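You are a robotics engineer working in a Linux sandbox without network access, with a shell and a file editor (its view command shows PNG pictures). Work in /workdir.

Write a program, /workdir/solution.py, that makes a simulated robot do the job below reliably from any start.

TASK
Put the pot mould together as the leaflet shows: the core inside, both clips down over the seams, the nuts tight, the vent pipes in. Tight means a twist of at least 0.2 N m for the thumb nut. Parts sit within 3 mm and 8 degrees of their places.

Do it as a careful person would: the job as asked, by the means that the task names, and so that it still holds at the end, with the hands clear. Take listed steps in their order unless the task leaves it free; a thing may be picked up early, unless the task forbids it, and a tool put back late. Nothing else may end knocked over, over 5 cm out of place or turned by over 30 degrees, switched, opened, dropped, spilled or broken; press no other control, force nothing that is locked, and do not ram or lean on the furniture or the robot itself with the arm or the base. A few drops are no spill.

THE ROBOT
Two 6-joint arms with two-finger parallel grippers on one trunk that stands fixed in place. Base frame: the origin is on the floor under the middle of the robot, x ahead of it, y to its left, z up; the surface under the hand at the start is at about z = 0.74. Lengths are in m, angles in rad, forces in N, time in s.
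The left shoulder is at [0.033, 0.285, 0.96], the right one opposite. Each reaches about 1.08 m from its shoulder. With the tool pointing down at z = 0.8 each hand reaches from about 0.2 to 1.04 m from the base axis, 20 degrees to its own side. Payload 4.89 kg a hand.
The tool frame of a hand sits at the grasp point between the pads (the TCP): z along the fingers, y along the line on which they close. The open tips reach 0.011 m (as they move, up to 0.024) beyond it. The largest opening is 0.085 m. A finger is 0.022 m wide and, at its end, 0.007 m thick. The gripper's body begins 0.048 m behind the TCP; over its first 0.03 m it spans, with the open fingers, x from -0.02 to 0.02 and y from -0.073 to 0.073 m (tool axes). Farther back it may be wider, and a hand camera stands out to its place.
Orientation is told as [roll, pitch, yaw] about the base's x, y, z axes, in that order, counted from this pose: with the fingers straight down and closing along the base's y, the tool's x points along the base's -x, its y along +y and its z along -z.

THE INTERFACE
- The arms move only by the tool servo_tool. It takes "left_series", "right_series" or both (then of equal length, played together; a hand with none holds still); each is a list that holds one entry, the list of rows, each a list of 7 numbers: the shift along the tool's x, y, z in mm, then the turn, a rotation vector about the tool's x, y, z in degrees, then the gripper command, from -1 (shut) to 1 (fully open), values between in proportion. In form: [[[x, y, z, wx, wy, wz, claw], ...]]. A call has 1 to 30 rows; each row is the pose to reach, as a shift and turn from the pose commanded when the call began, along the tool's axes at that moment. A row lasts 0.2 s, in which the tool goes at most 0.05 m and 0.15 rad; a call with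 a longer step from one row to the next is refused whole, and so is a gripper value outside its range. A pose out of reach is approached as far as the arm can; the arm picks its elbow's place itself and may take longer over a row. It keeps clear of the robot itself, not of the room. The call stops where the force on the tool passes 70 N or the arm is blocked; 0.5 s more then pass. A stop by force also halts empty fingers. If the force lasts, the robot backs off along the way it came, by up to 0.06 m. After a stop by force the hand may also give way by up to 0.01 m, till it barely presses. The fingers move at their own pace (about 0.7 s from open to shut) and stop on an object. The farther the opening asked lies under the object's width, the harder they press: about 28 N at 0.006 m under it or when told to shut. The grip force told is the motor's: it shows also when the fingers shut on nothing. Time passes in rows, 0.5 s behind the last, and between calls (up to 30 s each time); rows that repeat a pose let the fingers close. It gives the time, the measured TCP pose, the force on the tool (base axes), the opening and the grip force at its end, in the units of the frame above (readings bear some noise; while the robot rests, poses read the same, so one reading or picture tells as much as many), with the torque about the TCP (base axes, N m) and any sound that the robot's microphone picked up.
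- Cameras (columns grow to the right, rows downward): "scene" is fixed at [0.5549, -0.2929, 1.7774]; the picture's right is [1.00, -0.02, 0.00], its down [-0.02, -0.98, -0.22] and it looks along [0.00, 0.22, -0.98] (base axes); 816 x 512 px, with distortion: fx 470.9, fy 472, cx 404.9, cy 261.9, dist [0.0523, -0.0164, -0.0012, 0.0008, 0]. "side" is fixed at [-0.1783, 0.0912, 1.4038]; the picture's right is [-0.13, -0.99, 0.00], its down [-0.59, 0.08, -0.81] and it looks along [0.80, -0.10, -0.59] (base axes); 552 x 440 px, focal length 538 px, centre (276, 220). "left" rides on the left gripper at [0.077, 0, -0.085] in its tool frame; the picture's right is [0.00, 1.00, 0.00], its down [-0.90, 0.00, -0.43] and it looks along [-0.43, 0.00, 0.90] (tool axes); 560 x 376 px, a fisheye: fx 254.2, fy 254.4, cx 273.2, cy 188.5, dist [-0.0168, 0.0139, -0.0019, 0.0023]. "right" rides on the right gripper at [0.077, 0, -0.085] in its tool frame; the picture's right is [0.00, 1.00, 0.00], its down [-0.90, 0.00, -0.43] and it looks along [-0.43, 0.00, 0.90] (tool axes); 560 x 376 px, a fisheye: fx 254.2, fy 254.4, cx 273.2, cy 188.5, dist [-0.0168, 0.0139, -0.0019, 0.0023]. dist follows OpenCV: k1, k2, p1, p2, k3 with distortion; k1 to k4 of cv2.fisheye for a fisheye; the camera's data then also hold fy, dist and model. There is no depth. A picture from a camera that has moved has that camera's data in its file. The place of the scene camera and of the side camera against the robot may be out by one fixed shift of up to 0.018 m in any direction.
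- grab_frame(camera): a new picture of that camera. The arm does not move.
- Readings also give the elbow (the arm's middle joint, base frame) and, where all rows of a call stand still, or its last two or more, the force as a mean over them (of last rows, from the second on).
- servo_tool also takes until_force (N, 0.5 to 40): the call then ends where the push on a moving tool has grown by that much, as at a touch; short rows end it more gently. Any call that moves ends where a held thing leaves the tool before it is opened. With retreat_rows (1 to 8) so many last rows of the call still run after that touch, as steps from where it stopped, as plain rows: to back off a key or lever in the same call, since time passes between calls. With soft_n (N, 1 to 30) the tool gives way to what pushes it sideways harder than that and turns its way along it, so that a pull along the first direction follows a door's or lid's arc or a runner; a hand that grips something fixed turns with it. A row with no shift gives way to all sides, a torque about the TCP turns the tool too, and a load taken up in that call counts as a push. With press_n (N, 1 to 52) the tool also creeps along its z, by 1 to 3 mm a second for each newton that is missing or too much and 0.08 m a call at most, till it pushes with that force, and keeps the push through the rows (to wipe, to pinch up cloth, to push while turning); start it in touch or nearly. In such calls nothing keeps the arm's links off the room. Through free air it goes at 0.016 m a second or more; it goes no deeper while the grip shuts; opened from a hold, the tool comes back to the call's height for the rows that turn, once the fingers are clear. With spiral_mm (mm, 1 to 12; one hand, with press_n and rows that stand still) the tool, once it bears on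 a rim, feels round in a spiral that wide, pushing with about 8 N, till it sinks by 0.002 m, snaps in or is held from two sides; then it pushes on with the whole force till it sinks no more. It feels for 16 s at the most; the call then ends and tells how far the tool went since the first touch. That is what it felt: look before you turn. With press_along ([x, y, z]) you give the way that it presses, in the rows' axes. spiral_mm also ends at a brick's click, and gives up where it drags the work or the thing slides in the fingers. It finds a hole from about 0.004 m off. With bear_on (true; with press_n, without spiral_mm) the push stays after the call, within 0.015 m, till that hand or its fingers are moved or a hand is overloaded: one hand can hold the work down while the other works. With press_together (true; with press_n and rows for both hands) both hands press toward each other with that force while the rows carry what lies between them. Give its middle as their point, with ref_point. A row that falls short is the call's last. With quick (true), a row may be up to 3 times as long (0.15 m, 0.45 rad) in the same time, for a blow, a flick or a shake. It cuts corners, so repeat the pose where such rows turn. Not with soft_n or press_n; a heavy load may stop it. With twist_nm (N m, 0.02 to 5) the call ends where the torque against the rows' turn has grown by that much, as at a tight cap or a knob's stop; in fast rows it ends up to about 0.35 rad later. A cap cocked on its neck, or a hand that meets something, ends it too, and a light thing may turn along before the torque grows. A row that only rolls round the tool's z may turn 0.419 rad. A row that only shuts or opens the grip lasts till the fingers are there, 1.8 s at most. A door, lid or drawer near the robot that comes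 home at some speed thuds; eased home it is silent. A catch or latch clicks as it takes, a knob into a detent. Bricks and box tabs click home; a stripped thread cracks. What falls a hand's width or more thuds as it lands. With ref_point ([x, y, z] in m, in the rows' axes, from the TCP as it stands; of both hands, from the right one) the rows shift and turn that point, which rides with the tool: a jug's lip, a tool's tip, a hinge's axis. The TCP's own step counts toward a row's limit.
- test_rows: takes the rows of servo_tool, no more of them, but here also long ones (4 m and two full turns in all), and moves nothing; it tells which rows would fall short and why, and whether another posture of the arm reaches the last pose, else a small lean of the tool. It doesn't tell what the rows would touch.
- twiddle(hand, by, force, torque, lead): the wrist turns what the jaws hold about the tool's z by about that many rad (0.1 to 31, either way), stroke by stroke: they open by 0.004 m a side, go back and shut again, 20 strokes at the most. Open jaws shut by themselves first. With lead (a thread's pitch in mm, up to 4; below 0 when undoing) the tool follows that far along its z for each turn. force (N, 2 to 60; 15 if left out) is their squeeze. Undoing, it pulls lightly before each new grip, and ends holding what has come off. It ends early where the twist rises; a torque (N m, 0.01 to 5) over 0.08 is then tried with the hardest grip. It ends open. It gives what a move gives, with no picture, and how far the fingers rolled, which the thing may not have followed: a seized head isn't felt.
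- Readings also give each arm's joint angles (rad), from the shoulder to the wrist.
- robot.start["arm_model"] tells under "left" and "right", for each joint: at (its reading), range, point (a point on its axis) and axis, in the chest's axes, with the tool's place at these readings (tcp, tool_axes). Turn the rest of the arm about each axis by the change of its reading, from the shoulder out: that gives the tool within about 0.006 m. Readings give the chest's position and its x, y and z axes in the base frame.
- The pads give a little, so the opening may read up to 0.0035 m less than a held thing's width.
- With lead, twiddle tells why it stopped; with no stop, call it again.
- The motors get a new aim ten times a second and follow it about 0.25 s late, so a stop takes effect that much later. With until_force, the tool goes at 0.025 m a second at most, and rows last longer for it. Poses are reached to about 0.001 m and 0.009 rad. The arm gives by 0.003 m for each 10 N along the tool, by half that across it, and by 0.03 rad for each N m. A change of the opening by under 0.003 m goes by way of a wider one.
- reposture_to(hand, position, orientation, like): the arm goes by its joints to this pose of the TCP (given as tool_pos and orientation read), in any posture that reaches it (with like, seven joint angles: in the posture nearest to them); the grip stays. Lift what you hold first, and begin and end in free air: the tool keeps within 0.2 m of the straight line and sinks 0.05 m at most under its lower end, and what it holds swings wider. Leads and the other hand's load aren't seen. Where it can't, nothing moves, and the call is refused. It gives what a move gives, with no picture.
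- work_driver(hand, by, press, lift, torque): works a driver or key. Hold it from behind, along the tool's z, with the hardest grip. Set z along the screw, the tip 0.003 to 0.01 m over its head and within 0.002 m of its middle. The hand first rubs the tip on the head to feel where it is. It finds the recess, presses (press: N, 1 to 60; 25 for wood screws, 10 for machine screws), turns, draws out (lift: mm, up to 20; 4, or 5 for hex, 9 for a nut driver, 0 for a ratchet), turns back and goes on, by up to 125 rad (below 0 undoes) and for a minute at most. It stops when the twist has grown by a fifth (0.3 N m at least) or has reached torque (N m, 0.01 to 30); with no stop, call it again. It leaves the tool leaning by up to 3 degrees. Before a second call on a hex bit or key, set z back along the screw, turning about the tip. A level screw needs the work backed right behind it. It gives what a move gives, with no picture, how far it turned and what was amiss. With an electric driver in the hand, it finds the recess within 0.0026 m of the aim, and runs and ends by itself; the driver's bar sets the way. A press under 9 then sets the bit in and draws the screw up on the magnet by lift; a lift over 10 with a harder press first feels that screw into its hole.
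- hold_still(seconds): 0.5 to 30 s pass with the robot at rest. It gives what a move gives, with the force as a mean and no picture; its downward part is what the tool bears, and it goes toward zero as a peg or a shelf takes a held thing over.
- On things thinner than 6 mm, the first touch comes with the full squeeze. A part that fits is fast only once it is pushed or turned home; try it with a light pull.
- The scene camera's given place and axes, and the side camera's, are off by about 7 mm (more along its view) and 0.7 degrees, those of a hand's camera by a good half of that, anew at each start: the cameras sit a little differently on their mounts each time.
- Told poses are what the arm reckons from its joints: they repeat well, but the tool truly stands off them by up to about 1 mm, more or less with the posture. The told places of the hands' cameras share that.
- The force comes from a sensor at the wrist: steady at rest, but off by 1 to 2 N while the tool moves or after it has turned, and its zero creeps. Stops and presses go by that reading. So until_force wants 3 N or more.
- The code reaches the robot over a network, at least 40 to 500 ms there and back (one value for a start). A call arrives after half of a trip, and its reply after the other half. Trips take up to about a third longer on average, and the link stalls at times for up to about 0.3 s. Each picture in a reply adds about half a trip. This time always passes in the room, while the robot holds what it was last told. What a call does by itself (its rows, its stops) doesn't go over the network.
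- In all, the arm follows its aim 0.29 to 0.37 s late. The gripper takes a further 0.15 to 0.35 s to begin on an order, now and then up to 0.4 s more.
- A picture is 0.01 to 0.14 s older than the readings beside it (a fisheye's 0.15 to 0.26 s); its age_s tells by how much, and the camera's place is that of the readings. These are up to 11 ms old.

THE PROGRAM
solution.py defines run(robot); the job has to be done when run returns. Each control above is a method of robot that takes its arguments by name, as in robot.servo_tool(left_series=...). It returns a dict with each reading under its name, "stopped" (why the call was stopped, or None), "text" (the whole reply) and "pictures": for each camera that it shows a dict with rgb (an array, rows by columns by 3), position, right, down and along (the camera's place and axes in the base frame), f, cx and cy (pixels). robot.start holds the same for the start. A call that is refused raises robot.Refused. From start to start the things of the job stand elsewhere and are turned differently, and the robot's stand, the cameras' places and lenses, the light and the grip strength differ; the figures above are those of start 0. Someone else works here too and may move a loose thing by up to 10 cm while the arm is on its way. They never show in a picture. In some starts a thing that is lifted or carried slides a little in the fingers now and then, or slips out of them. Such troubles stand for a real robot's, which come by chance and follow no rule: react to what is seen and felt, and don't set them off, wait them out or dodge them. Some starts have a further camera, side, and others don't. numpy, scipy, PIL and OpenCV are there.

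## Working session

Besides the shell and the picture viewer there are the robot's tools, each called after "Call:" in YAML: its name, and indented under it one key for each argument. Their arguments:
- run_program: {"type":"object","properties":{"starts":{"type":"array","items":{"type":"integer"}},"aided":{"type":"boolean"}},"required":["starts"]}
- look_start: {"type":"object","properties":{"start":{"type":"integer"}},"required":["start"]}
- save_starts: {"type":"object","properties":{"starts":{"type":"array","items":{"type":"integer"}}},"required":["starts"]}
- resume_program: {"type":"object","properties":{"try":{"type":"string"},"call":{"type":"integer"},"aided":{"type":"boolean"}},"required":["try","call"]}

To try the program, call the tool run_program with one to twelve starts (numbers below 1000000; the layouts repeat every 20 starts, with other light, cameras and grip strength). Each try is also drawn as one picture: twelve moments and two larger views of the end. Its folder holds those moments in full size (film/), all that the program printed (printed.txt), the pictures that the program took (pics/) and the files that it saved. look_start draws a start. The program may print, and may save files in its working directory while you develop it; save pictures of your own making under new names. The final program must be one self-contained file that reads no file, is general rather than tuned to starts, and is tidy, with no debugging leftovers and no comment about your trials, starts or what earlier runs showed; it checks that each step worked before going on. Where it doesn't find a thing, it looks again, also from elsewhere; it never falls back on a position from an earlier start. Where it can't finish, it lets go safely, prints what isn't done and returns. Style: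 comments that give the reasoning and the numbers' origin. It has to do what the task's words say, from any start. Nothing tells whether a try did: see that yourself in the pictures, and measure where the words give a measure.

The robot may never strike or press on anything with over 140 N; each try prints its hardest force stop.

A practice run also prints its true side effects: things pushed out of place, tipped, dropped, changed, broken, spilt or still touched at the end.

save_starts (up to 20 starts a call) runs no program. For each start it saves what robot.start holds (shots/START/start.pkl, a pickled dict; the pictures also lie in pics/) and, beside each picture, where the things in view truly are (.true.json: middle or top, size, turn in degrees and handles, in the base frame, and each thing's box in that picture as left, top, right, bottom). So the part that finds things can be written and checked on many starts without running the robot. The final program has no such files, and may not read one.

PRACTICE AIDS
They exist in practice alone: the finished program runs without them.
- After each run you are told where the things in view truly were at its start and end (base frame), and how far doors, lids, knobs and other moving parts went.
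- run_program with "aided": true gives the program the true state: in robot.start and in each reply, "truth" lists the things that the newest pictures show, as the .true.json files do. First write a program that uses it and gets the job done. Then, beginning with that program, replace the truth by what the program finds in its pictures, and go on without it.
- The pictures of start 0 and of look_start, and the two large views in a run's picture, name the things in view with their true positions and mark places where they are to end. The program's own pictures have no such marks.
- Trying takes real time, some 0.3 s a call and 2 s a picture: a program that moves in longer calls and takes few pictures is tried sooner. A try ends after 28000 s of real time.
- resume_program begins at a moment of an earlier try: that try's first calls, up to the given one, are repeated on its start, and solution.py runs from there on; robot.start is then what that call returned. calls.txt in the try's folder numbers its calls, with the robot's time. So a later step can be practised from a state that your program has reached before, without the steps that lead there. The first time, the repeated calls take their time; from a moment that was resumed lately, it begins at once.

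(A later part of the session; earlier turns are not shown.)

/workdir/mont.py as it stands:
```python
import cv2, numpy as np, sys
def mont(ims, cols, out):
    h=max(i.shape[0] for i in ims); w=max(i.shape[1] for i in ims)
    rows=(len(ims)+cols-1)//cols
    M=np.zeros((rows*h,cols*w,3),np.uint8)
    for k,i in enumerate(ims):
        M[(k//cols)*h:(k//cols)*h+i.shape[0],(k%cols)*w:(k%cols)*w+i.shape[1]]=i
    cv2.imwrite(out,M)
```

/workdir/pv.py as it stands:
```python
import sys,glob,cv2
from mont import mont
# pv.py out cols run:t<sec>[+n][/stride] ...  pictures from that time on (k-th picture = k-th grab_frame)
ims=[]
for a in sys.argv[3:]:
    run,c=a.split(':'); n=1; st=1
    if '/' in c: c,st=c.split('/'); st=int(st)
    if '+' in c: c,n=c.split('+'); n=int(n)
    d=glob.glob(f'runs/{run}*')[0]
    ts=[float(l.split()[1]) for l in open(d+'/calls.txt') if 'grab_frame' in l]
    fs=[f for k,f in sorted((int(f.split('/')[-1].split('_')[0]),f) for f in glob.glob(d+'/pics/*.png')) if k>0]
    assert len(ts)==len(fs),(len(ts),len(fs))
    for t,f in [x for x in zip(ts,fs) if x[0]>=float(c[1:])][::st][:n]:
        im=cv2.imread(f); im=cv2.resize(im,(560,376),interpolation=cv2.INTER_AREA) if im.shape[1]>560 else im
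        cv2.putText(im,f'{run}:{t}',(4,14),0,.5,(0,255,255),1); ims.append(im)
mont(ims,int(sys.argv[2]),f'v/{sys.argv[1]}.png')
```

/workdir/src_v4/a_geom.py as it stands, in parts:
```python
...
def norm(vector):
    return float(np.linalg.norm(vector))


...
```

Call:
run_program:
  starts: [110,111,112,113,114,115,116,117,118,119]

```text
start 110: the program ran to its end; ended at 951 s after 287 calls; force stops 0; side effects: none; picture: runs/030_start110/film.png
truly, at the start (base frame, m): mould base middle [0.562, 0.019, 0.781], turned -88.0 degrees; mould core middle [0.381, 0.108, 0.759], turned 78.0 degrees; mould half middle [0.389, 0.255, 0.765], turned -9.0 degrees; seam clip middle [0.403, -0.007, 0.76], turned 102.0 degrees; mould half middle [0.55, 0.321, 0.765], turned 150.0 degrees; seam clip middle [0.351, 0.041, 0.76], turned -89.0 degrees; pouring plate middle [0.597, -0.246, 0.755], turned -69.0 degrees; vent pipe middle [0.46, -0.148, 0.778], turned 102.0 degrees; vent pipe middle [0.472, -0.203, 0.778], turned 102.0 degrees; thumb nut middle [0.358, -0.138, 0.747], turned 12.0 degrees; thumb nut middle [0.463, -0.271, 0.747], turned 172.0 degrees; teal mailer left inner wall middle [0.457, -0.401, 0.741], turned to 0.0 degrees (shut 90.0, open 0.0); pipe rack middle [0.466, -0.176, 0.75], turned -78.0 degrees; teal mailer left wall top middle [0.457, -0.435, 0.741], turned to 0.0 degrees (shut 90.0, open 0.0); teal mailer left back ear middle [0.544, -0.48, 0.741], turned to 0.0 degrees (shut 90.0, open 0.0); teal mailer left outer wall middle [0.457, -0.47, 0.741], turned to 0.0 degrees (shut 90.0, open 0.0)
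truly, at the end (base frame, m): mould base middle [0.561, 0.018, 0.781], turned -88.0 degrees; mould core middle [0.561, 0.018, 0.777], turned 48.0 degrees; mould half middle [0.562, -0.017, 0.779], turned -88.0 degrees; seam clip middle [0.504, 0.017, 0.774], turned 92.0 degrees; mould half middle [0.56, 0.055, 0.779], turned 91.0 degrees; seam clip middle [0.617, 0.02, 0.774], turned -89.0 degrees; pouring plate middle [0.562, 0.019, 0.819], turned -88.0 degrees; vent pipe middle [0.532, 0.018, 0.83], turned 106.0 degrees; vent pipe middle [0.592, 0.02, 0.83], turned 107.0 degrees; thumb nut middle [0.563, -0.042, 0.819], turned -109.0 degrees; thumb nut middle [0.559, 0.078, 0.819], turned 22.0 degrees; teal mailer front wall middle [0.369, -0.6, 0.741], turned to 0.0 degrees (shut 90.0, open 0.0); teal mailer right front ear middle [0.371, -0.72, 0.741], turned to -0.0 degrees (shut 90.0, open 0.0); teal mailer left front ear middle [0.371, -0.48, 0.741], turned to -0.0 degrees (shut 90.0, open 0.0); teal mailer middle [0.457, -0.6, 0.741], turned -90.0 degrees; teal mailer right outer wall middle [0.457, -0.73, 0.741], turned to -0.0 degrees (shut 90.0, open 0.0)
truly, parts that move: teal mailer left inner wall turns from 90 (shut) to 0 (open) degrees: 0 at the start, 0 to 0 on the way, 0 at the end; teal mailer left wall top turns from 90 (shut) to 0 (open) degrees: 0 at the start, 0 to 0 on the way, 0 at the end; teal mailer left back ear turns from 90 (shut) to 0 (open) degrees: 0 at the start, 0 to 0 on the way, 0 at the end; teal mailer left outer wall turns from 90 (shut) to 0 (open) degrees: 0 at the start, 0 to 0 on the way, 0 at the end; teal mailer front wall turns from 90 (shut) to 0 (open) degrees: 0 at the start, 0 to 0 on the way, 0 at the end; teal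 mailer left front ear turns from 90 (shut) to 0 (open) degrees: -0 at the start, -0 to -0 on the way, -0 at the end; teal mailer right front ear turns from 90 (shut) to 0 (open) degrees: -0 at the start, -0 to -0 on the way, -0 at the end; teal mailer right outer wall turns from 90 (shut) to 0 (open) degrees: -0 at the start, -0 to -0 on the way, -0 at the end

start 111: the program ran to its end; ended at 1189 s after 405 calls; force stops 0; side effects: none; picture: runs/030_start111/film.png
truly, at the start (base frame, m): mould base middle [0.401, 0.037, 0.781], turned -88.0 degrees; mould core middle [0.435, 0.172, 0.759], turned 6.0 degrees; mould half middle [0.326, 0.327, 0.765], turned -61.0 degrees; seam clip middle [0.558, 0.09, 0.76], turned 45.0 degrees; mould half middle [0.503, 0.295, 0.765], turned 139.0 degrees; seam clip middle [0.328, 0.226, 0.76], turned -109.0 degrees; pouring plate middle [0.574, -0.229, 0.755], turned -61.0 degrees; vent pipe middle [0.302, -0.121, 0.778], turned 59.0 degrees; vent pipe middle [0.273, -0.169, 0.778], turned 59.0 degrees; thumb nut middle [0.267, 0.101, 0.747], turned -140.0 degrees; thumb nut middle [0.24, 0.028, 0.747], turned 154.0 degrees; leaflet middle [0.7, 0.088, 0.873], turned -94.0 degrees
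truly, at the end (base frame, m): mould base middle [0.401, 0.037, 0.781], turned -88.0 degrees; mould core middle [0.4, 0.038, 0.777], turned -21.0 degrees; mould half middle [0.402, 0.002, 0.779], turned -88.0 degrees; seam clip middle [0.344, 0.036, 0.774], turned 91.0 degrees; mould half middle [0.399, 0.074, 0.779], turned 92.0 degrees; seam clip middle [0.457, 0.04, 0.774], turned -87.0 degrees; pouring plate middle [0.401, 0.038, 0.819], turned -88.0 degrees; vent pipe middle [0.43, 0.04, 0.83], turned 53.0 degrees; vent pipe middle [0.371, 0.037, 0.83], turned 62.0 degrees; thumb nut middle [0.398, 0.097, 0.819], turned 99.0 degrees; thumb nut middle [0.403, -0.023, 0.819], turned 34.0 degrees; teal mailer front wall middle [0.269, -0.6, 0.741], turned to 0.0 degrees (shut 90.0, open 0.0); teal mailer middle [0.357, -0.6, 0.741], turned -90.0 degrees; teal mailer left front ear middle [0.27, -0.48, 0.741], turned to -0.0 degrees (shut 90.0, open 0.0); teal mailer right front ear middle [0.27, -0.72, 0.741], turned to -0.0 degrees (shut 90.0, open 0.0); teal mailer left outer wall middle [0.357, -0.47, 0.741], turned to 0.0 degrees (shut 90.0, open 0.0)
truly, parts that move: teal mailer front wall turns from 90 (shut) to 0 (open) degrees: 0 at the start, 0 to 0 on the way, 0 at the end; teal mailer left front ear turns from 90 (shut) to 0 (open) degrees: -0 at the start, -0 to -0 on the way, -0 at the end; teal mailer right front ear turns from 90 (shut) to 0 (open) degrees: -0 at the start, -0 to -0 on the way, -0 at the end; teal mailer left outer wall turns from 90 (shut) to 0 (open) degrees: 0 at the start, 0 to 0 on the way, 0 at the end; teal mailer right outer wall turns from 90 (shut) to 0 (open) degrees: -0 at the start, -0 to -0 on the way, -0 at the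 end; teal mailer left inner wall turns from 90 (shut) to 0 (open) degrees: 0 at the start, 0 to 0 on the way, 0 at the end; teal mailer left wall top turns from 90 (shut) to 0 (open) degrees: 0 at the start, 0 to 0 on the way, 0 at the end; teal mailer left back ear turns from 90 (shut) to 0 (open) degrees: 0 at the start, 0 to 0 on the way, 0 at the end
Trying again: the half does not stand as it seemed to.
Trying again: the part slipped out of the fingers.

start 112: the program ran to its end; ended at 1124 s after 359 calls; force stops 0; side effects: none; picture: runs/030_start112/film.png
truly, at the start (base frame, m): mould base middle [0.514, 0.091, 0.781], turned 80.0 degrees; mould core middle [0.405, 0.253, 0.759], turned 70.0 degrees; mould half middle [0.359, 0.384, 0.765], turned -15.0 degrees; seam clip middle [0.549, 0.307, 0.76], turned 0.0 degrees; mould half middle [0.534, 0.391, 0.765], turned 81.0 degrees; seam clip middle [0.34, 0.157, 0.76], turned -131.0 degrees; pouring plate middle [0.557, -0.231, 0.755], turned 20.0 degrees; vent pipe middle [0.353, -0.021, 0.778], turned 63.0 degrees; vent pipe middle [0.328, -0.071, 0.778], turned 63.0 degrees; thumb nut middle [0.61, -0.082, 0.747], turned 173.0 degrees; thumb nut middle [0.34, 0.095, 0.747], turned 140.0 degrees; leaflet middle [0.76, 0.151, 0.873], turned -88.0 degrees; pipe rack middle [0.34, -0.046, 0.75], turned -117.0 degrees
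truly, at the end (base frame, m): mould base middle [0.513, 0.091, 0.781], turned 80.0 degrees; mould core middle [0.513, 0.091, 0.777], turned 90.0 degrees; mould half middle [0.519, 0.127, 0.779], turned 80.0 degrees; seam clip middle [0.568, 0.081, 0.774], turned -100.0 degrees; mould half middle [0.507, 0.056, 0.779], turned -100.0 degrees; seam clip middle [0.457, 0.101, 0.774], turned 81.0 degrees; pouring plate middle [0.513, 0.091, 0.819], turned 80.0 degrees; vent pipe middle [0.483, 0.096, 0.83], turned 50.0 degrees; vent pipe middle [0.543, 0.086, 0.83], turned 65.0 degrees; thumb nut middle [0.503, 0.032, 0.819], turned 18.0 degrees; thumb nut middle [0.524, 0.15, 0.819], turned -174.0 degrees; teal mailer front wall middle [0.319, -0.55, 0.741], turned to 0.0 degrees (shut 90.0, open 0.0); teal mailer right front ear middle [0.32, -0.67, 0.741], turned to -0.0 degrees (shut 90.0, open 0.0); teal mailer middle [0.407, -0.55, 0.741], turned -90.0 degrees; teal mailer right outer wall middle [0.407, -0.68, 0.741], turned to -0.0 degrees (shut 90.0, open 0.0); teal mailer right wall top middle [0.407, -0.715, 0.741], turned to 0.0 degrees (shut 90.0, open 0.0)
truly, parts that move: teal mailer front wall turns from 90 (shut) to 0 (open) degrees: 0 at the start, 0 to 0 on the way, 0 at the end; teal mailer right front ear turns from 90 (shut) to 0 (open) degrees: -0 at the start, -0 to -0 on the way, -0 at the end; teal mailer right outer wall turns from 90 (shut) to 0 (open) degrees: -0 at the start, -0 to -0 on the way, -0 at the end; teal mailer right wall top turns from 90 (shut) to 0 (open) degrees: 0 at the start, 0 to 0 on the way, 0 at the end; teal mailer left front ear turns from 90 (shut) to 0 (open) degrees: -0 at the start, -0 to -0 on the way, -0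 at the end; teal mailer left inner wall turns from 90 (shut) to 0 (open) degrees: 0 at the start, 0 to 0 on the way, 0 at the end; teal mailer left wall top turns from 90 (shut) to 0 (open) degrees: 0 at the start, 0 to 0 on the way, 0 at the end; teal mailer left back ear turns from 90 (shut) to 0 (open) degrees: 0 at the start, 0 to 0 on the way, 0 at the end
Trying again: the half does not stand as it seemed to.

start 113: the program ran to its end; ended at 984 s after 281 calls; force stops 0; side effects: none; picture: runs/030_start113/film.png
truly, at the start (base frame, m): mould base middle [0.401, 0.008, 0.781], turned 95.0 degrees; mould core middle [0.543, 0.157, 0.759], turned -23.0 degrees; mould half middle [0.392, 0.182, 0.765], turned -80.0 degrees; seam clip middle [0.293, 0.232, 0.76], turned 114.0 degrees; mould half middle [0.385, 0.309, 0.765], turned -77.0 degrees; seam clip middle [0.291, 0.147, 0.76], turned -51.0 degrees; pouring plate middle [0.56, -0.203, 0.755], turned 93.0 degrees; vent pipe middle [0.43, -0.157, 0.778], turned 91.0 degrees; vent pipe middle [0.43, -0.213, 0.778], turned 91.0 degrees; thumb nut middle [0.287, -0.015, 0.747], turned -10.0 degrees; thumb nut middle [0.294, -0.16, 0.747], turned -92.0 degrees; teal mailer left lid wing middle [0.582, -0.49, 0.741], turned to 0.0 degrees (shut 90.0, open 0.0); pipe rack middle [0.43, -0.185, 0.75], turned -89.0 degrees; teal mailer left back ear middle [0.494, -0.48, 0.741], turned to 0.0 degrees (shut 90.0, open 0.0); leaflet middle [0.787, 0.021, 0.873], turned -92.0 degrees; teal mailer left inner wall middle [0.407, -0.401, 0.741], turned to 0.0 degrees (shut 90.0, open 0.0)
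truly, at the end (base frame, m): mould base middle [0.401, 0.008, 0.781], turned 95.0 degrees; mould core middle [0.401, 0.009, 0.777], turned -49.0 degrees; mould half middle [0.404, -0.028, 0.779], turned -85.0 degrees; seam clip middle [0.457, 0.012, 0.774], turned -85.0 degrees; mould half middle [0.398, 0.044, 0.779], turned 94.0 degrees; seam clip middle [0.344, 0.004, 0.774], turned 94.0 degrees; pouring plate middle [0.401, 0.007, 0.819], turned 95.0 degrees; vent pipe middle [0.372, 0.005, 0.83], turned 94.0 degrees; vent pipe middle [0.431, 0.01, 0.83], turned 95.0 degrees; thumb nut middle [0.396, 0.068, 0.819], turned -123.0 degrees; thumb nut middle [0.406, -0.052, 0.819], turned 150.0 degrees; teal mailer front wall middle [0.319, -0.6, 0.741], turned to 0.0 degrees (shut 90.0, open 0.0); teal mailer right front ear middle [0.32, -0.72, 0.741], turned to -0.0 degrees (shut 90.0, open 0.0); teal mailer left front ear middle [0.32, -0.48, 0.741], turned to -0.0 degrees (shut 90.0, open 0.0); teal mailer middle [0.407, -0.6, 0.741], turned -90.0 degrees; teal mailer right outer wall middle [0.407, -0.73, 0.741], turned to -0.0 degrees (shut 90.0, open 0.0)
truly, parts that move: teal mailer left lid wing turns from 90 (shut) to 0 (open) degrees: 0 at the start, 0 to 0 on the way, 0 at the end; teal mailer left back ear turns from 90 (shut) to 0 (open) degrees: 0 at the start, 0 to 0 on the way, 0 at the end; teal mailer left inner wall turns from 90 (shut) to 0 (open) degrees: 0 at the start, 0 to 0 on the way, 0 at the end; teal mailer front wall turns from 90 (shut) to 0 (open) degrees: 0 at the start, 0 to 0 on the way, 0 at the end; teal mailer right front ear turns from 90 (shut) to 0 (open) degrees: -0 at the start, -0 to -0 on the way, -0 at the end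; teal mailer left front ear turns from 90 (shut) to 0 (open) degrees: -0 at the start, -0 to -0 on the way, -0 at the end; teal mailer right outer wall turns from 90 (shut) to 0 (open) degrees: -0 at the start, -0 to -0 on the way, -0 at the end; teal mailer left wall top turns from 90 (shut) to 0 (open) degrees: 0 at the start, 0 to 0 on the way, 0 at the end

start 114: the program ran to its end; ended at 903 s after 281 calls; force stops 0; side effects: none; picture: runs/030_start114/film.png
truly, at the start (base frame, m): mould base middle [0.509, 0.009, 0.781], turned -88.0 degrees; mould core middle [0.364, 0.068, 0.759], turned -81.0 degrees; mould half middle [0.416, 0.253, 0.765], turned -118.0 degrees; seam clip middle [0.587, 0.152, 0.76], turned 63.0 degrees; mould half middle [0.668, 0.309, 0.765], turned 119.0 degrees; seam clip middle [0.399, -0.104, 0.76], turned -66.0 degrees; pouring plate middle [0.613, -0.197, 0.755], turned 84.0 degrees; vent pipe middle [0.428, -0.162, 0.778], turned 97.0 degrees; vent pipe middle [0.435, -0.218, 0.778], turned 97.0 degrees; thumb nut middle [0.359, -0.029, 0.747], turned -84.0 degrees; thumb nut middle [0.441, -0.277, 0.747], turned -67.0 degrees; pipe rack middle [0.431, -0.19, 0.75], turned -83.0 degrees; leaflet middle [0.832, -0.01, 0.873], turned -86.0 degrees; teal mailer left inner wall middle [0.457, -0.451, 0.741], turned to 0.0 degrees (shut 90.0, open 0.0); teal mailer left lid wing middle [0.632, -0.54, 0.741], turned to 0.0 degrees (shut 90.0, open 0.0); teal mailer left back ear middle [0.544, -0.53, 0.741], turned to 0.0 degrees (shut 90.0, open 0.0)
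truly, at the end (base frame, m): mould base middle [0.509, 0.009, 0.781], turned -88.0 degrees; mould core middle [0.509, 0.009, 0.777], turned -109.0 degrees; mould half middle [0.51, -0.027, 0.779], turned -88.0 degrees; seam clip middle [0.452, 0.007, 0.774], turned 91.0 degrees; mould half middle [0.507, 0.045, 0.779], turned 92.0 degrees; seam clip middle [0.564, 0.011, 0.774], turned -87.0 degrees; pouring plate middle [0.508, 0.008, 0.819], turned -88.0 degrees; vent pipe middle [0.538, 0.01, 0.83], turned 92.0 degrees; vent pipe middle [0.478, 0.008, 0.83], turned 91.0 degrees; thumb nut middle [0.511, -0.051, 0.819], turned 158.0 degrees; thumb nut middle [0.507, 0.069, 0.819], turned -136.0 degrees; teal mailer front wall middle [0.369, -0.65, 0.741], turned to 0.0 degrees (shut 90.0, open 0.0); teal mailer left front ear middle [0.37, -0.53, 0.741], turned to -0.0 degrees (shut 90.0, open 0.0); teal mailer middle [0.457, -0.65, 0.741], turned -90.0 degrees; teal mailer right front ear middle [0.37, -0.77, 0.741], turned to -0.0 degrees (shut 90.0, open 0.0); teal mailer left outer wall middle [0.457, -0.52, 0.741], turned to 0.0 degrees (shut 90.0, open 0.0)
truly, parts that move: teal mailer left inner wall turns from 90 (shut) to 0 (open) degrees: 0 at the start, 0 to 0 on the way, 0 at the end; teal mailer left lid wing turns from 90 (shut) to 0 (open) degrees: 0 at the start, 0 to 0 on the way, 0 at the end; teal mailer left back ear turns from 90 (shut) to 0 (open) degrees: 0 at the start, 0 to 0 on the way, 0 at the end; teal mailer front wall turns from 90 (shut) to 0 (open) degrees: 0 at the start, 0 to 0 on the way, 0 at the end; teal mailer left front ear turns from 90 (shut) to 0 (open) degrees: -0 at the start, -0 to -0 on the way, -0 at the end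; teal mailer right front ear turns from 90 (shut) to 0 (open) degrees: -0 at the start, -0 to -0 on the way, -0 at the end; teal mailer left outer wall turns from 90 (shut) to 0 (open) degrees: 0 at the start, 0 to 0 on the way, 0 at the end; teal mailer left wall top turns from 90 (shut) to 0 (open) degrees: 0 at the start, 0 to 0 on the way, 0 at the end

start 115: the program ran to its end; ended at 972 s after 320 calls; force stops 0; side effects: none; picture: runs/030_start115/film.png
truly, at the start (base frame, m): mould base middle [0.589, -0.093, 0.781], turned -83.0 degrees; mould core middle [0.419, -0.169, 0.759], turned 122.0 degrees; mould half middle [0.449, 0.126, 0.765], turned -75.0 degrees; seam clip middle [0.592, -0.258, 0.76], turned -79.0 degrees; mould half middle [0.618, 0.165, 0.765], turned 98.0 degrees; seam clip middle [0.434, 0.212, 0.76], turned -10.0 degrees; pouring plate middle [0.657, -0.384, 0.755], turned 110.0 degrees; vent pipe middle [0.507, -0.309, 0.778], turned 86.0 degrees; vent pipe middle [0.504, -0.364, 0.778], turned 86.0 degrees; thumb nut middle [0.45, 0.01, 0.747], turned -64.0 degrees; thumb nut middle [0.427, -0.31, 0.747], turned -136.0 degrees; teal mailer left inner wall middle [0.507, -0.551, 0.741], turned to 0.0 degrees (shut 90.0, open 0.0); teal mailer left wall top middle [0.507, -0.585, 0.741], turned to 0.0 degrees (shut 90.0, open 0.0); pipe rack middle [0.506, -0.336, 0.75], turned -94.0 degrees; teal mailer left outer wall middle [0.507, -0.62, 0.741], turned to 0.0 degrees (shut 90.0, open 0.0); teal mailer left back ear middle [0.594, -0.63, 0.741], turned to 0.0 degrees (shut 90.0, open 0.0)
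truly, at the end (base frame, m): mould base middle [0.589, -0.093, 0.781], turned -83.0 degrees; mould core middle [0.589, -0.093, 0.777], turned 98.0 degrees; mould half middle [0.584, -0.057, 0.779], turned 97.0 degrees; seam clip middle [0.644, -0.086, 0.774], turned -83.0 degrees; mould half middle [0.593, -0.129, 0.779], turned -83.0 degrees; seam clip middle [0.533, -0.101, 0.774], turned 97.0 degrees; pouring plate middle [0.589, -0.093, 0.819], turned 97.0 degrees; vent pipe middle [0.559, -0.096, 0.83], turned 97.0 degrees; vent pipe middle [0.619, -0.088, 0.83], turned 97.0 degrees; thumb nut middle [0.581, -0.034, 0.819], turned 163.0 degrees; thumb nut middle [0.596, -0.153, 0.819], turned 111.0 degrees; teal mailer left front ear middle [0.421, -0.63, 0.741], turned to -0.0 degrees (shut 90.0, open 0.0); teal mailer front wall middle [0.42, -0.75, 0.741], turned to 0.0 degrees (shut 90.0, open 0.0); teal mailer left wall top middle [0.507, -0.585, 0.741], turned to 0.0 degrees (shut 90.0, open 0.0); teal mailer left outer wall middle [0.507, -0.62, 0.741], turned to 0.0 degrees (shut 90.0, open 0.0); teal mailer left inner wall middle [0.507, -0.551, 0.741], turned to 0.0 degrees (shut 90.0, open 0.0)
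truly, parts that move: teal mailer left inner wall turns from 90 (shut) to 0 (open) degrees: 0 at the start, 0 to 0 on the way, 0 at the end; teal mailer left wall top turns from 90 (shut) to 0 (open) degrees: 0 at the start, 0 to 0 on the way, 0 at the end; teal mailer left outer wall turns from 90 (shut) to 0 (open) degrees: 0 at the start, 0 to 0 on the way, 0 at the end; teal mailer left back ear turns from 90 (shut) to 0 (open) degrees: 0 at the start, 0 to 0 on the way, 0 at the end; teal mailer left front ear turns from 90 (shut) to 0 (open) degrees: -0 at the start, -0 to -0 on the way, -0 at the end; teal mailer front wall turns from 90 (shut) to 0 (open) degrees: 0 at the start, 0 to 0 on the way, 0 at the end; teal mailer left lid wing turns from 90 (shut) to 0 (open) degrees: 0 at the start, 0 to 0 on the way, 0 at the end
Trying again: the fingers did not close on the plate.

start 116: the program ran to its end; ended at 1056 s after 318 calls; force stops 0; side effects: none; picture: runs/030_start116/film.png
truly, at the start (base frame, m): mould base middle [0.368, -0.008, 0.781], turned 58.0 degrees; mould core middle [0.323, 0.24, 0.759], turned 94.0 degrees; mould half middle [0.607, 0.017, 0.765], turned -179.0 degrees; seam clip middle [0.462, 0.183, 0.76], turned -9.0 degrees; mould half middle [0.546, 0.281, 0.765], turned -35.0 degrees; seam clip middle [0.611, -0.106, 0.76], turned -107.0 degrees; pouring plate middle [0.567, -0.331, 0.755], turned -176.0 degrees; vent pipe middle [0.535, -0.087, 0.778], turned 89.0 degrees; vent pipe middle [0.534, -0.143, 0.778], turned 89.0 degrees; thumb nut middle [0.416, -0.244, 0.747], turned -130.0 degrees; thumb nut middle [0.349, -0.189, 0.747], turned 139.0 degrees; leaflet middle [0.787, 0.023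, 0.873], turned -96.0 degrees; teal mailer left lid wing middle [0.582, -0.54, 0.741], turned to 0.0 degrees (shut 90.0, open 0.0); pipe rack middle [0.534, -0.115, 0.75], turned -91.0 degrees; teal mailer left back ear middle [0.494, -0.53, 0.741], turned to 0.0 degrees (shut 90.0, open 0.0); leaflet middle [0.841, -0.65, 0.873], turned -90.0 degrees
truly, at the end (base frame, m): mould base middle [0.368, -0.008, 0.781], turned 58.0 degrees; mould core middle [0.367, -0.008, 0.777], turned 93.0 degrees; mould half middle [0.387, 0.023, 0.779], turned 58.0 degrees; seam clip middle [0.32, 0.022, 0.774], turned 58.0 degrees; mould half middle [0.349, -0.038, 0.779], turned -122.0 degrees; seam clip middle [0.415, -0.038, 0.774], turned -122.0 degrees; pouring plate middle [0.368, -0.007, 0.819], turned -121.0 degrees; vent pipe middle [0.394, -0.023, 0.83], turned 59.0 degrees; vent pipe middle [0.343, 0.009, 0.83], turned 88.0 degrees; thumb nut middle [0.336, -0.059, 0.819], turned -107.0 degrees; thumb nut middle [0.399, 0.043, 0.819], turned 163.0 degrees; teal mailer front wall middle [0.32, -0.65, 0.741], turned to 0.0 degrees (shut 90.0, open 0.0); teal mailer left front ear middle [0.321, -0.53, 0.741], turned to -0.0 degrees (shut 90.0, open 0.0); teal mailer middle [0.407, -0.65, 0.741], turned -90.0 degrees; teal mailer left outer wall middle [0.407, -0.52, 0.741], turned to 0.0 degrees (shut 90.0, open 0.0); teal mailer left wall top middle [0.407, -0.485, 0.741], turned to 0.0 degrees (shut 90.0, open 0.0)
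truly, parts that move: teal mailer left lid wing turns from 90 (shut) to 0 (open) degrees: 0 at the start, 0 to 0 on the way, 0 at the end; teal mailer left back ear turns from 90 (shut) to 0 (open) degrees: 0 at the start, 0 to 0 on the way, 0 at the end; teal mailer front wall turns from 90 (shut) to 0 (open) degrees: 0 at the start, 0 to 0 on the way, 0 at the end; teal mailer left front ear turns from 90 (shut) to 0 (open) degrees: -0 at the start, -0 to -0 on the way, -0 at the end; teal mailer left outer wall turns from 90 (shut) to 0 (open) degrees: 0 at the start, 0 to 0 on the way, 0 at the end; teal mailer left wall top turns from 90 (shut) to 0 (open) degrees: 0 at the start, 0 to 0 on the way, 0 at the end; teal mailer left inner wall turns from 90 (shut) to 0 (open) degrees: 0 at the start, 0 to 0 on the way, 0 at the end
Trying again: the part slipped out of the fingers.

start 117: the program ran to its end; ended at 1410 s after 311 calls; force stops 0; side effects: none; picture: runs/030_start117/film.png
truly, at the start (base frame, m): mould base middle [0.622, 0.073, 0.781], turned -60.0 degrees; mould core middle [0.649, -0.222, 0.759], turned -161.0 degrees; mould half middle [0.321, 0.154, 0.765], turned 130.0 degrees; seam clip middle [0.49, 0.031, 0.76], turned 162.0 degrees; mould half middle [0.453, 0.238, 0.765], turned 75.0 degrees; seam clip middle [0.529, 0.33, 0.76], turned 115.0 degrees; pouring plate middle [0.865, -0.148, 0.755], turned 41.0 degrees; vent pipe middle [0.808, 0.009, 0.778], turned 103.0 degrees; vent pipe middle [0.82, -0.046, 0.778], turned 103.0 degrees; thumb nut middle [0.634, -0.116, 0.747], turned -13.0 degrees; thumb nut middle [0.504, -0.041, 0.747], turned 127.0 degrees; leaflet middle [0.788, 0.286, 0.873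], turned -47.0 degrees; pipe rack middle [0.814, -0.018, 0.75], turned -77.0 degrees
truly, at the end (base frame, m): mould base middle [0.622, 0.074, 0.781], turned -60.0 degrees; mould core middle [0.622, 0.074, 0.777], turned -160.0 degrees; mould half middle [0.641, 0.042, 0.779], turned -60.0 degrees; seam clip middle [0.573, 0.045, 0.774], turned 120.0 degrees; mould half middle [0.605, 0.105, 0.779], turned 120.0 degrees; seam clip middle [0.674, 0.102, 0.774], turned -60.0 degrees; pouring plate middle [0.623, 0.074, 0.819], turned -60.0 degrees; vent pipe middle [0.649, 0.088, 0.83], turned 105.0 degrees; vent pipe middle [0.597, 0.059, 0.83], turned 135.0 degrees; thumb nut middle [0.652, 0.021, 0.819], turned -95.0 degrees; thumb nut middle [0.593, 0.126, 0.819], turned 34.0 degrees
truly, parts that move: teal mailer left inner wall turns from 90 (shut) to 0 (open) degrees: 0 at the start, 0 to 0 on the way, 0 at the end; teal mailer left wall top turns from 90 (shut) to 0 (open) degrees: 0 at the start, 0 to 0 on the way, 0 at the end; teal mailer left front ear turns from 90 (shut) to 0 (open) degrees: -0 at the start, -0 to -0 on the way, -0 at the end; teal mailer left outer wall turns from 90 (shut) to 0 (open) degrees: 0 at the start, 0 to 0 on the way, 0 at the end; teal mailer left back ear turns from 90 (shut) to 0 (open) degrees: 0 at the start, 0 to 0 on the way, 0 at the end; teal mailer left lid wing turns from 90 (shut) to 0 (open) degrees: 0 at the start, 0 to 0 on the way, 0 at the end

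start 118: the program ran to its end; ended at 1165 s after 365 calls; force stops 0; side effects: none; picture: runs/030_start118/film.png
truly, at the start (base frame, m): mould base middle [0.523, -0.011, 0.781], turned -81.0 degrees; mould core middle [0.404, -0.197, 0.759], turned -168.0 degrees; mould half middle [0.384, 0.188, 0.765], turned -179.0 degrees; seam clip middle [0.472, -0.149, 0.76], turned -111.0 degrees; mould half middle [0.544, 0.16, 0.765], turned -102.0 degrees; seam clip middle [0.345, -0.086, 0.76], turned -160.0 degrees; pouring plate middle [0.652, -0.368, 0.755], turned 82.0 degrees; vent pipe middle [0.567, -0.166, 0.778], turned 90.0 degrees; vent pipe middle [0.567, -0.222, 0.778], turned 90.0 degrees; thumb nut middle [0.342, -0.353, 0.747], turned 118.0 degrees; thumb nut middle [0.419, -0.279, 0.747], turned -140.0 degrees; pipe rack middle [0.567, -0.194, 0.75], turned -90.0 degrees; leaflet middle [0.802, -0.031, 0.873], turned -79.0 degrees; teal mailer left inner wall middle [0.457, -0.501, 0.741], turned to 0.0 degrees (shut 90.0, open 0.0); teal mailer left lid wing middle [0.632, -0.59, 0.741], turned to 0.0 degrees (shut 90.0, open 0.0); teal mailer left back ear middle [0.544, -0.58, 0.741], turned to 0.0 degrees (shut 90.0, open 0.0)
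truly, at the end (base frame, m): mould base middle [0.523, -0.011, 0.781], turned -81.0 degrees; mould core middle [0.523, -0.011, 0.777], turned 171.0 degrees; mould half middle [0.528, -0.046, 0.779], turned -81.0 degrees; seam clip middle [0.578, -0.002, 0.774], turned -80.0 degrees; mould half middle [0.517, 0.025, 0.779], turned 99.0 degrees; seam clip middle [0.467, -0.02, 0.774], turned 99.0 degrees; pouring plate middle [0.523, -0.01, 0.819], turned -81.0 degrees; vent pipe middle [0.553, -0.005, 0.83], turned 84.0 degrees; vent pipe middle [0.494, -0.015, 0.83], turned 84.0 degrees; thumb nut middle [0.533, -0.07, 0.819], turned -4.0 degrees; thumb nut middle [0.513, 0.048, 0.819], turned 119.0 degrees; teal mailer left front ear middle [0.371, -0.58, 0.741], turned to -0.0 degrees (shut 90.0, open 0.0); teal mailer front wall middle [0.37, -0.7, 0.741], turned to 0.0 degrees (shut 90.0, open 0.0); teal mailer left outer wall middle [0.457, -0.57, 0.741], turned to 0.0 degrees (shut 90.0, open 0.0); teal mailer left wall top middle [0.457, -0.535, 0.741], turned to 0.0 degrees (shut 90.0, open 0.0); teal mailer left inner wall middle [0.457, -0.501, 0.741], turned to 0.0 degrees (shut 90.0, open 0.0)
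truly, parts that move: teal mailer left inner wall turns from 90 (shut) to 0 (open) degrees: 0 at the start, 0 to 0 on the way, 0 at the end; teal mailer left lid wing turns from 90 (shut) to 0 (open) degrees: 0 at the start, 0 to 0 on the way, 0 at the end; teal mailer left back ear turns from 90 (shut) to 0 (open) degrees: 0 at the start, 0 to 0 on the way, 0 at the end; teal mailer left front ear turns from 90 (shut) to 0 (open) degrees: -0 at the start, -0 to -0 on the way, -0 at the end; teal mailer front wall turns from 90 (shut) to 0 (open) degrees: 0 at the start, 0 to 0 on the way, 0 at the end; teal mailer left outer wall turns from 90 (shut) to 0 (open) degrees: 0 at the start, 0 to 0 on the way, 0 at the end; teal mailer left wall top turns from 90 (shut) to 0 (open) degrees: 0 at the start, 0 to 0 on the way, 0 at the end
Trying again: the half does not stand as it seemed to.
Trying again: the part slipped out of the fingers.

start 119: the program ran to its end; ended at 977 s after 320 calls; force stops 0; side effects: none; picture: runs/030_start119/film.png
truly, at the start (base frame, m): mould base middle [0.455, 0.01, 0.781], turned -5.0 degrees; mould core middle [0.387, 0.212, 0.759], turned -103.0 degrees; mould half middle [0.41, 0.32, 0.765], turned -96.0 degrees; seam clip middle [0.506, 0.119, 0.76], turned -125.0 degrees; mould half middle [0.549, 0.323, 0.765], turned 5.0 degrees; seam clip middle [0.469, 0.226, 0.76], turned 133.0 degrees; pouring plate middle [0.591, -0.24, 0.755], turned -83.0 degrees; vent pipe middle [0.449, -0.123, 0.778], turned 111.0 degrees; vent pipe middle [0.469, -0.175, 0.778], turned 111.0 degrees; thumb nut middle [0.577, 0.147, 0.747], turned 117.0 degrees; thumb nut middle [0.367, -0.194, 0.747], turned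 -138.0 degrees; leaflet middle [0.78, 0.157, 0.873], turned -83.0 degrees; pipe rack middle [0.459, -0.149, 0.75], turned -69.0 degrees; teal mailer left inner wall middle [0.457, -0.401, 0.741], turned to 0.0 degrees (shut 90.0, open 0.0); teal mailer left wall top middle [0.457, -0.435, 0.741], turned to 0.0 degrees (shut 90.0, open 0.0); teal mailer left back ear middle [0.544, -0.48, 0.741], turned to 0.0 degrees (shut 90.0, open 0.0)
truly, at the end (base frame, m): mould base middle [0.455, 0.01, 0.781], turned -5.0 degrees; mould core middle [0.455, 0.01, 0.777], turned -123.0 degrees; mould half middle [0.418, 0.013, 0.779], turned 175.0 degrees; seam clip middle [0.449, -0.046, 0.774], turned 176.0 degrees; mould half middle [0.49, 0.007, 0.779], turned -5.0 degrees; seam clip middle [0.458, 0.066, 0.774], turned -4.0 degrees; pouring plate middle [0.454, 0.009, 0.819], turned -5.0 degrees; vent pipe middle [0.452, -0.02, 0.83], turned 100.0 degrees; vent pipe middle [0.457, 0.039, 0.83], turned 100.0 degrees; thumb nut middle [0.514, 0.005, 0.819], turned 80.0 degrees; thumb nut middle [0.395, 0.015, 0.819], turned -172.0 degrees; teal mailer front wall middle [0.369, -0.6, 0.741], turned to 0.0 degrees (shut 90.0, open 0.0); teal mailer right front ear middle [0.37, -0.72, 0.741], turned to -0.0 degrees (shut 90.0, open 0.0); teal mailer left front ear middle [0.37, -0.48, 0.741], turned to -0.0 degrees (shut 90.0, open 0.0); teal mailer middle [0.457, -0.6, 0.741], turned -90.0 degrees; teal mailer right outer wall middle [0.457, -0.73, 0.741], turned to -0.0 degrees (shut 90.0, open 0.0)
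truly, parts that move: teal mailer left inner wall turns from 90 (shut) to 0 (open) degrees: 0 at the start, 0 to 0 on the way, 0 at the end; teal mailer left wall top turns from 90 (shut) to 0 (open) degrees: 0 at the start, 0 to 0 on the way, 0 at the end; teal mailer left back ear turns from 90 (shut) to 0 (open) degrees: 0 at the start, 0 to 0 on the way, 0 at the end; teal mailer left lid wing turns from 90 (shut) to 0 (open) degrees: 0 at the start, 0 to 0 on the way, 0 at the end; teal mailer front wall turns from 90 (shut) to 0 (open) degrees: 0 at the start, 0 to 0 on the way, 0 at the end; teal mailer left front ear turns from 90 (shut) to 0 (open) degrees: -0 at the start, -0 to -0 on the way, -0 at the end; teal mailer right front ear turns from 90 (shut) to 0 (open) degrees: -0 at the start, -0 to -0 on the way, -0 at the end; teal mailer left outer wall turns from 90 (shut) to 0 (open) degrees: 0 at the start, 0 to 0 on the way, 0 at the end
Trying again: the half does not stand as it seemed to.
```

```bash
cd /workdir && ls runs/030_start117 && cat > chk.py <<'EOF'
import numpy as np, math
# true end states as told by run_program: base, core, halves, clips, plate, pipes, nuts  (x, y, yaw)
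E={
110:[(561,18,-88),(561,18),(562,-17,-88),(560,55,91),(504,17,92),(617,20,-89),(562,19,-88),(532,18),(592,20),(563,-42),(559,78)],
111:[(401,37,-88),(400,38),(402,2,-88),(399,74,92),(344,36,91),(457,40,-87),(401,38,-88),(430,40),(371,37),(398,97),(403,-23)],
112:[(513,91,80),(513,91),(519,127,80),(507,56,-100),(568,81,-100),(457,101,81),(513,91,80),(483,96),(543,86),(503,32),(524,150)],
113:[(401,8,95),(401,9),(404,-28,-85),(398,44,94),(457,12,-85),(344,4,94),(401,7,95),(372,5),(431,10),(396,68),(406,-52)],
114:[(509,9,-88),(509,9),(510,-27,-88),(507,45,92),(452,7,91),(564,11,-87),(508,8,-88),(538,10),(478,8),(511,-51),(507,69)],
115:[(589,-93,-83),(589,-93),(584,-57,97),(593,-129,-83),(644,-86,-83),(533,-101,97),(589,-93,97),(559,-96),(619,-88),(581,-34),(596,-153)],
116:[(368,-8,58),(367,-8),(387,23,58),(349,-38,-122),(320,22,58),(415,-38,-122),(368,-7,-121),(394,-23),(343,9),(336,-59),(399,43)],
117:[(622,74,-60),(622,74),(641,42,-60),(605,105,120),(573,45,120),(674,102,-60),(623,74,-60),(649,88),(597,59),(652,21),(593,126)],
118:[(523,-11,-81),(523,-11),(528,-46,-81),(517,25,99),(578,-2,-80),(467,-20,99),(523,-10,-81),(553,-5),(494,-15),(533,-70),(513,48)],
119:[(455,10,-5),(455,10),(418,13,175),(490,7,-5),(449,-46,176),(458,66,-4),(454,9,-5),(452,-20),(457,39),(514,5),(395,15)]}
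N=['core','half','half','clip','clip','plate','pipe','pipe','nut','nut']; R={'core':(0,0),'half':(36,0),'clip':(0,56.7),'plate':(0,0),'pipe':(0,30),'nut':(60,0)}
for s,e in E.items():
    b=np.array(e[0][:2],float); a=math.radians(e[0][2]); M=np.array([[math.cos(a),math.sin(a)],[-math.sin(a),math.cos(a)]]); o=[]
    for n,p in zip(N,e[1:]):
        q=M@(np.array(p[:2])-b); d=np.linalg.norm(np.abs(q)-R[n]); o.append(f"{n} {d:.1f}"+(f"(r{abs(q[1]):.1f})" if n=='clip' else ''))
    print(s,' '.join(o),'max yaw',max(abs((p[2]-e[0][2]+90)%180-90) for p in e[1:] if len(p)>2))
EOF
python3 chk.py; grep -n "twiddle" runs/030_start117/calls.txt | cut -c1-220 | head -12; sed -n 95,150p runs/030_start117/calls.txt | cut -c1-170
```

```text
calls.txt
film
film.png
pics
printed.txt
solution.py
110 core 0.0 half 1.0 half 1.1 clip 1.0(r57.0) clip 0.7(r56.0) plate 1.4 pipe 1.4 pipe 1.4 nut 0.1 nut 0.1 max yaw 1
111 core 1.4 half 1.0 half 1.3 clip 1.0(r57.0) clip 1.2(r56.1) plate 1.0 pipe 2.2 pipe 1.0 nut 0.9 nut 0.1 max yaw 1
112 core 0.0 half 0.6 half 0.5 clip 0.9(r55.9) clip 0.2(r56.9) plate 0.0 pipe 0.5 pipe 0.5 nut 0.4 nut 0.6 max yaw 1
113 core 1.0 half 0.2 half 0.2 clip 1.1(r56.1) clip 1.1(r57.1) plate 1.0 pipe 1.0 pipe 0.6 nut 0.3 nut 0.3 max yaw 1
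114 core 0.0 half 0.3 half 0.7 clip 0.3(r57.0) clip 1.7(r55.0) plate 1.4 pipe 1.0 pipe 1.0 nut 0.1 nut 0.1 max yaw 1
115 core 0.0 half 0.7 half 0.5 clip 1.3(r55.4) clip 1.1(r56.6) plate 0.0 pipe 0.7 pipe 1.4 nut 0.9 nut 0.5 max yaw 0
116 core 1.0 half 0.5 half 0.5 clip 0.1(r56.6) clip 1.1(r55.8) plate 1.0 pipe 1.1 pipe 1.2 nut 0.2 nut 0.8 max yaw 1
117 core 0.0 half 1.3 half 1.0 clip 0.7(r56.9) clip 2.9(r59.0) plate 1.0 pipe 1.4 pipe 1.0 nut 1.0 nut 1.0 max yaw 0
118 core 0.0 half 0.8 half 0.6 clip 1.0(r55.7) clip 0.1(r56.7) plate 1.0 pipe 1.4 pipe 0.9 nut 0.7 nut 0.7 max yaw 1
119 core 0.0 half 1.1 half 0.9 clip 1.2(r56.3) clip 2.0(r56.0) plate 1.4 pipe 0.4 pipe 1.1 nut 0.8 nut 0.3 max yaw 1
195:195 498.0 s twiddle
196:196 562.1 s twiddle
197:197 611.1 s twiddle
198:198 641.0 s twiddle
218:218 740.5 s twiddle
219:219 803.9 s twiddle
220:220 887.5 s twiddle
221:221 973.3 s twiddle
222:222 1033.6 s twiddle
223:223 1107.4 s twiddle
224:224 1183.7 s twiddle
95 230.1 s servo_tool
96 231.7 s servo_tool
97 231.9 s grab_frame
98 242.6 s servo_tool
99 243.9 s servo_tool
100 245.3 s servo_tool
101 246.6 s servo_tool
102 247.9 s servo_tool
103 249.3 s servo_tool
104 251.0 s servo_tool
105 251.2 s grab_frame
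106 256.9 s servo_tool
107 257.1 s grab_frame
108 259.3 s servo_tool
109 259.5 s grab_frame
110 265.3 s servo_tool
111 265.6 s grab_frame
112 267.1 s servo_tool
113 271.2 s servo_tool
114 272.9 s servo_tool
115 273.1 s grab_frame
116 273.5 s test_rows
117 277.4 s servo_tool
118 277.6 s grab_frame
119 280.8 s servo_tool
120 282.8 s servo_tool
121 283.1 s grab_frame
122 286.6 s servo_tool
123 290.4 s servo_tool
124 291.6 s servo_tool
125 293.1 s servo_tool
126 294.4 s servo_tool
127 295.8 s servo_tool
128 297.7 s servo_tool
129 297.9 s grab_frame
130 302.2 s servo_tool
131 302.4 s grab_frame
132 304.2 s servo_tool
133 304.4 s grab_frame
134 308.9 s servo_tool
135 309.1 s grab_frame
136 310.8 s servo_tool
137 313.8 s servo_tool
138 315.3 s servo_tool
139 315.5 s grab_frame
140 316.0 s test_rows
141 322.6 s servo_tool
142 323.9 s servo_tool
143 324.1 s grab_frame
144 327.0 s servo_tool
145 329.1 s servo_tool
146 329.3 s grab_frame
147 332.1 s servo_tool
148 335.8 s servo_tool
149 337.1 s servo_tool
150 338.6 s servo_tool
```

View /workdir/runs/030_start117/film.png

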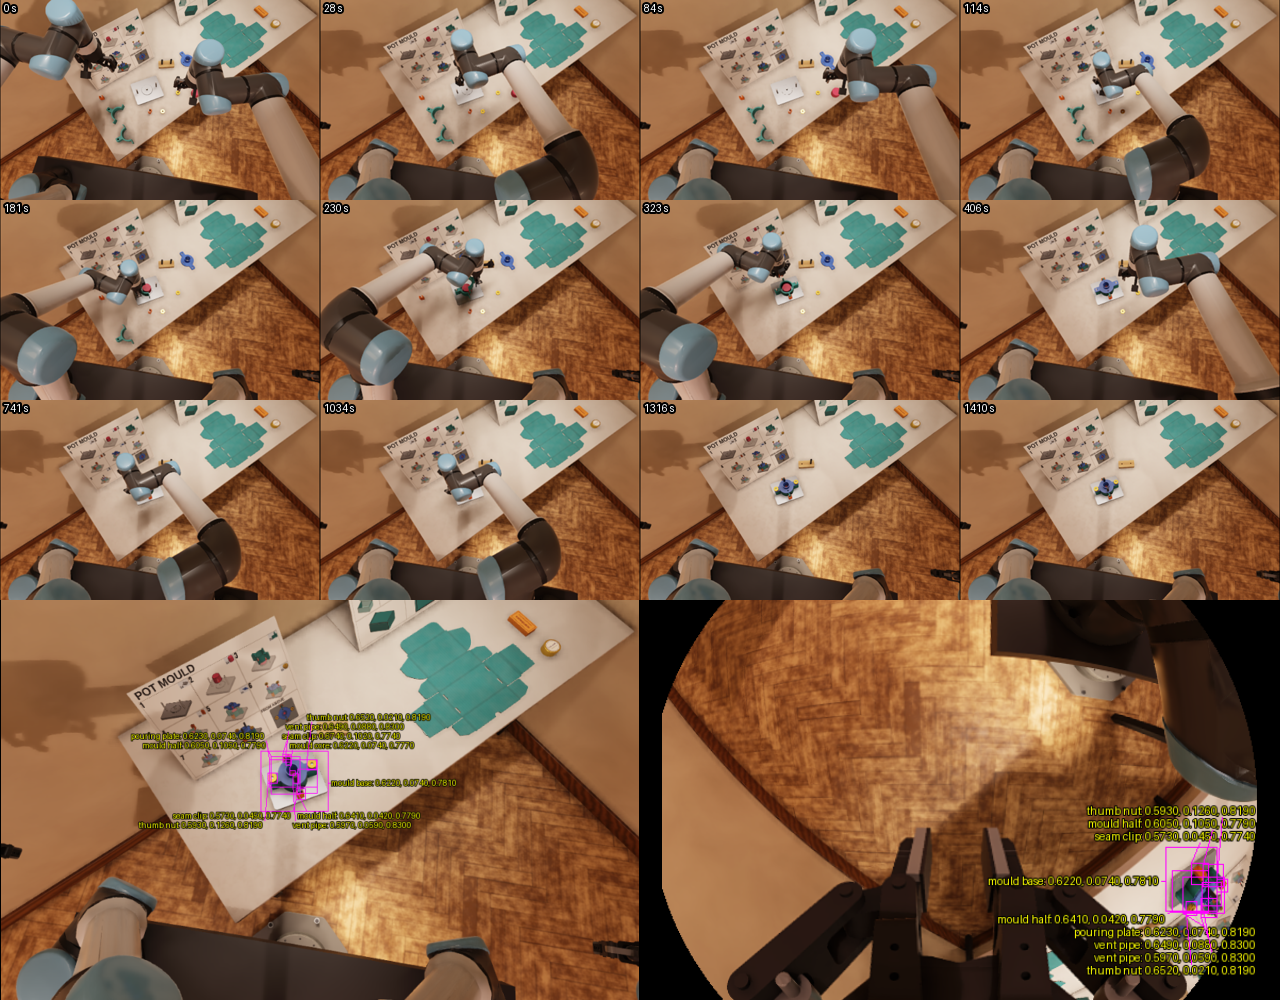

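```bash
cd /workdir && sed -n 150,175p runs/030_start117/calls.txt | tr '\n' ';'; echo; for s in 110 111 112 113 114 115 116 117 118 119; do echo -n "$s: "; grep twiddle runs/030_start$s/calls.txt | awk '{printf "%s@%d ", $1,$2}'; echo; done; python3 pv.py a117 3 030_start117:t315+6
```

```text
150 338.6 s servo_tool;151 339.8 s servo_tool;152 341.3 s servo_tool;153 342.9 s servo_tool;154 343.2 s grab_frame;155 350.1 s servo_tool;156 355.2 s servo_tool;157 355.4 s grab_frame;158 357.2 s servo_tool;159 357.4 s grab_frame;160 362.4 s servo_tool;161 362.7 s grab_frame;162 364.6 s servo_tool;163 367.2 s servo_tool;164 368.7 s servo_tool;165 368.9 s grab_frame;166 369.5 s test_rows;167 376.5 s servo_tool;168 378.9 s servo_tool;169 379.2 s grab_frame;170 383.8 s servo_tool;171 386.0 s servo_tool;172 386.2 s grab_frame;173 393.9 s servo_tool;174 395.1 s servo_tool;175 396.6 s servo_tool;
110: 197@515 198@580 199@617 222@731 223@795 224@833 
111: 277@645 278@711 279@748 298@848 299@913 300@951 
112: 270@651 271@716 272@765 293@874 294@937 295@998 
113: 195@549 196@613 197@652 216@753 217@818 218@857 
114: 194@481 195@545 196@583 216@685 217@748 218@785 
115: 230@553 231@616 232@653 255@758 256@821 257@857 
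116: 228@617 229@684 230@719 253@828 254@893 255@929 
117: 195@498 196@562 197@611 198@641 218@740 219@803 220@887 221@973 222@1033 223@1107 224@1183 
118: 279@684 280@749 281@818 301@918 302@982 303@1054 
119: 232@551 233@617 234@653 255@762 256@828 257@865 
```

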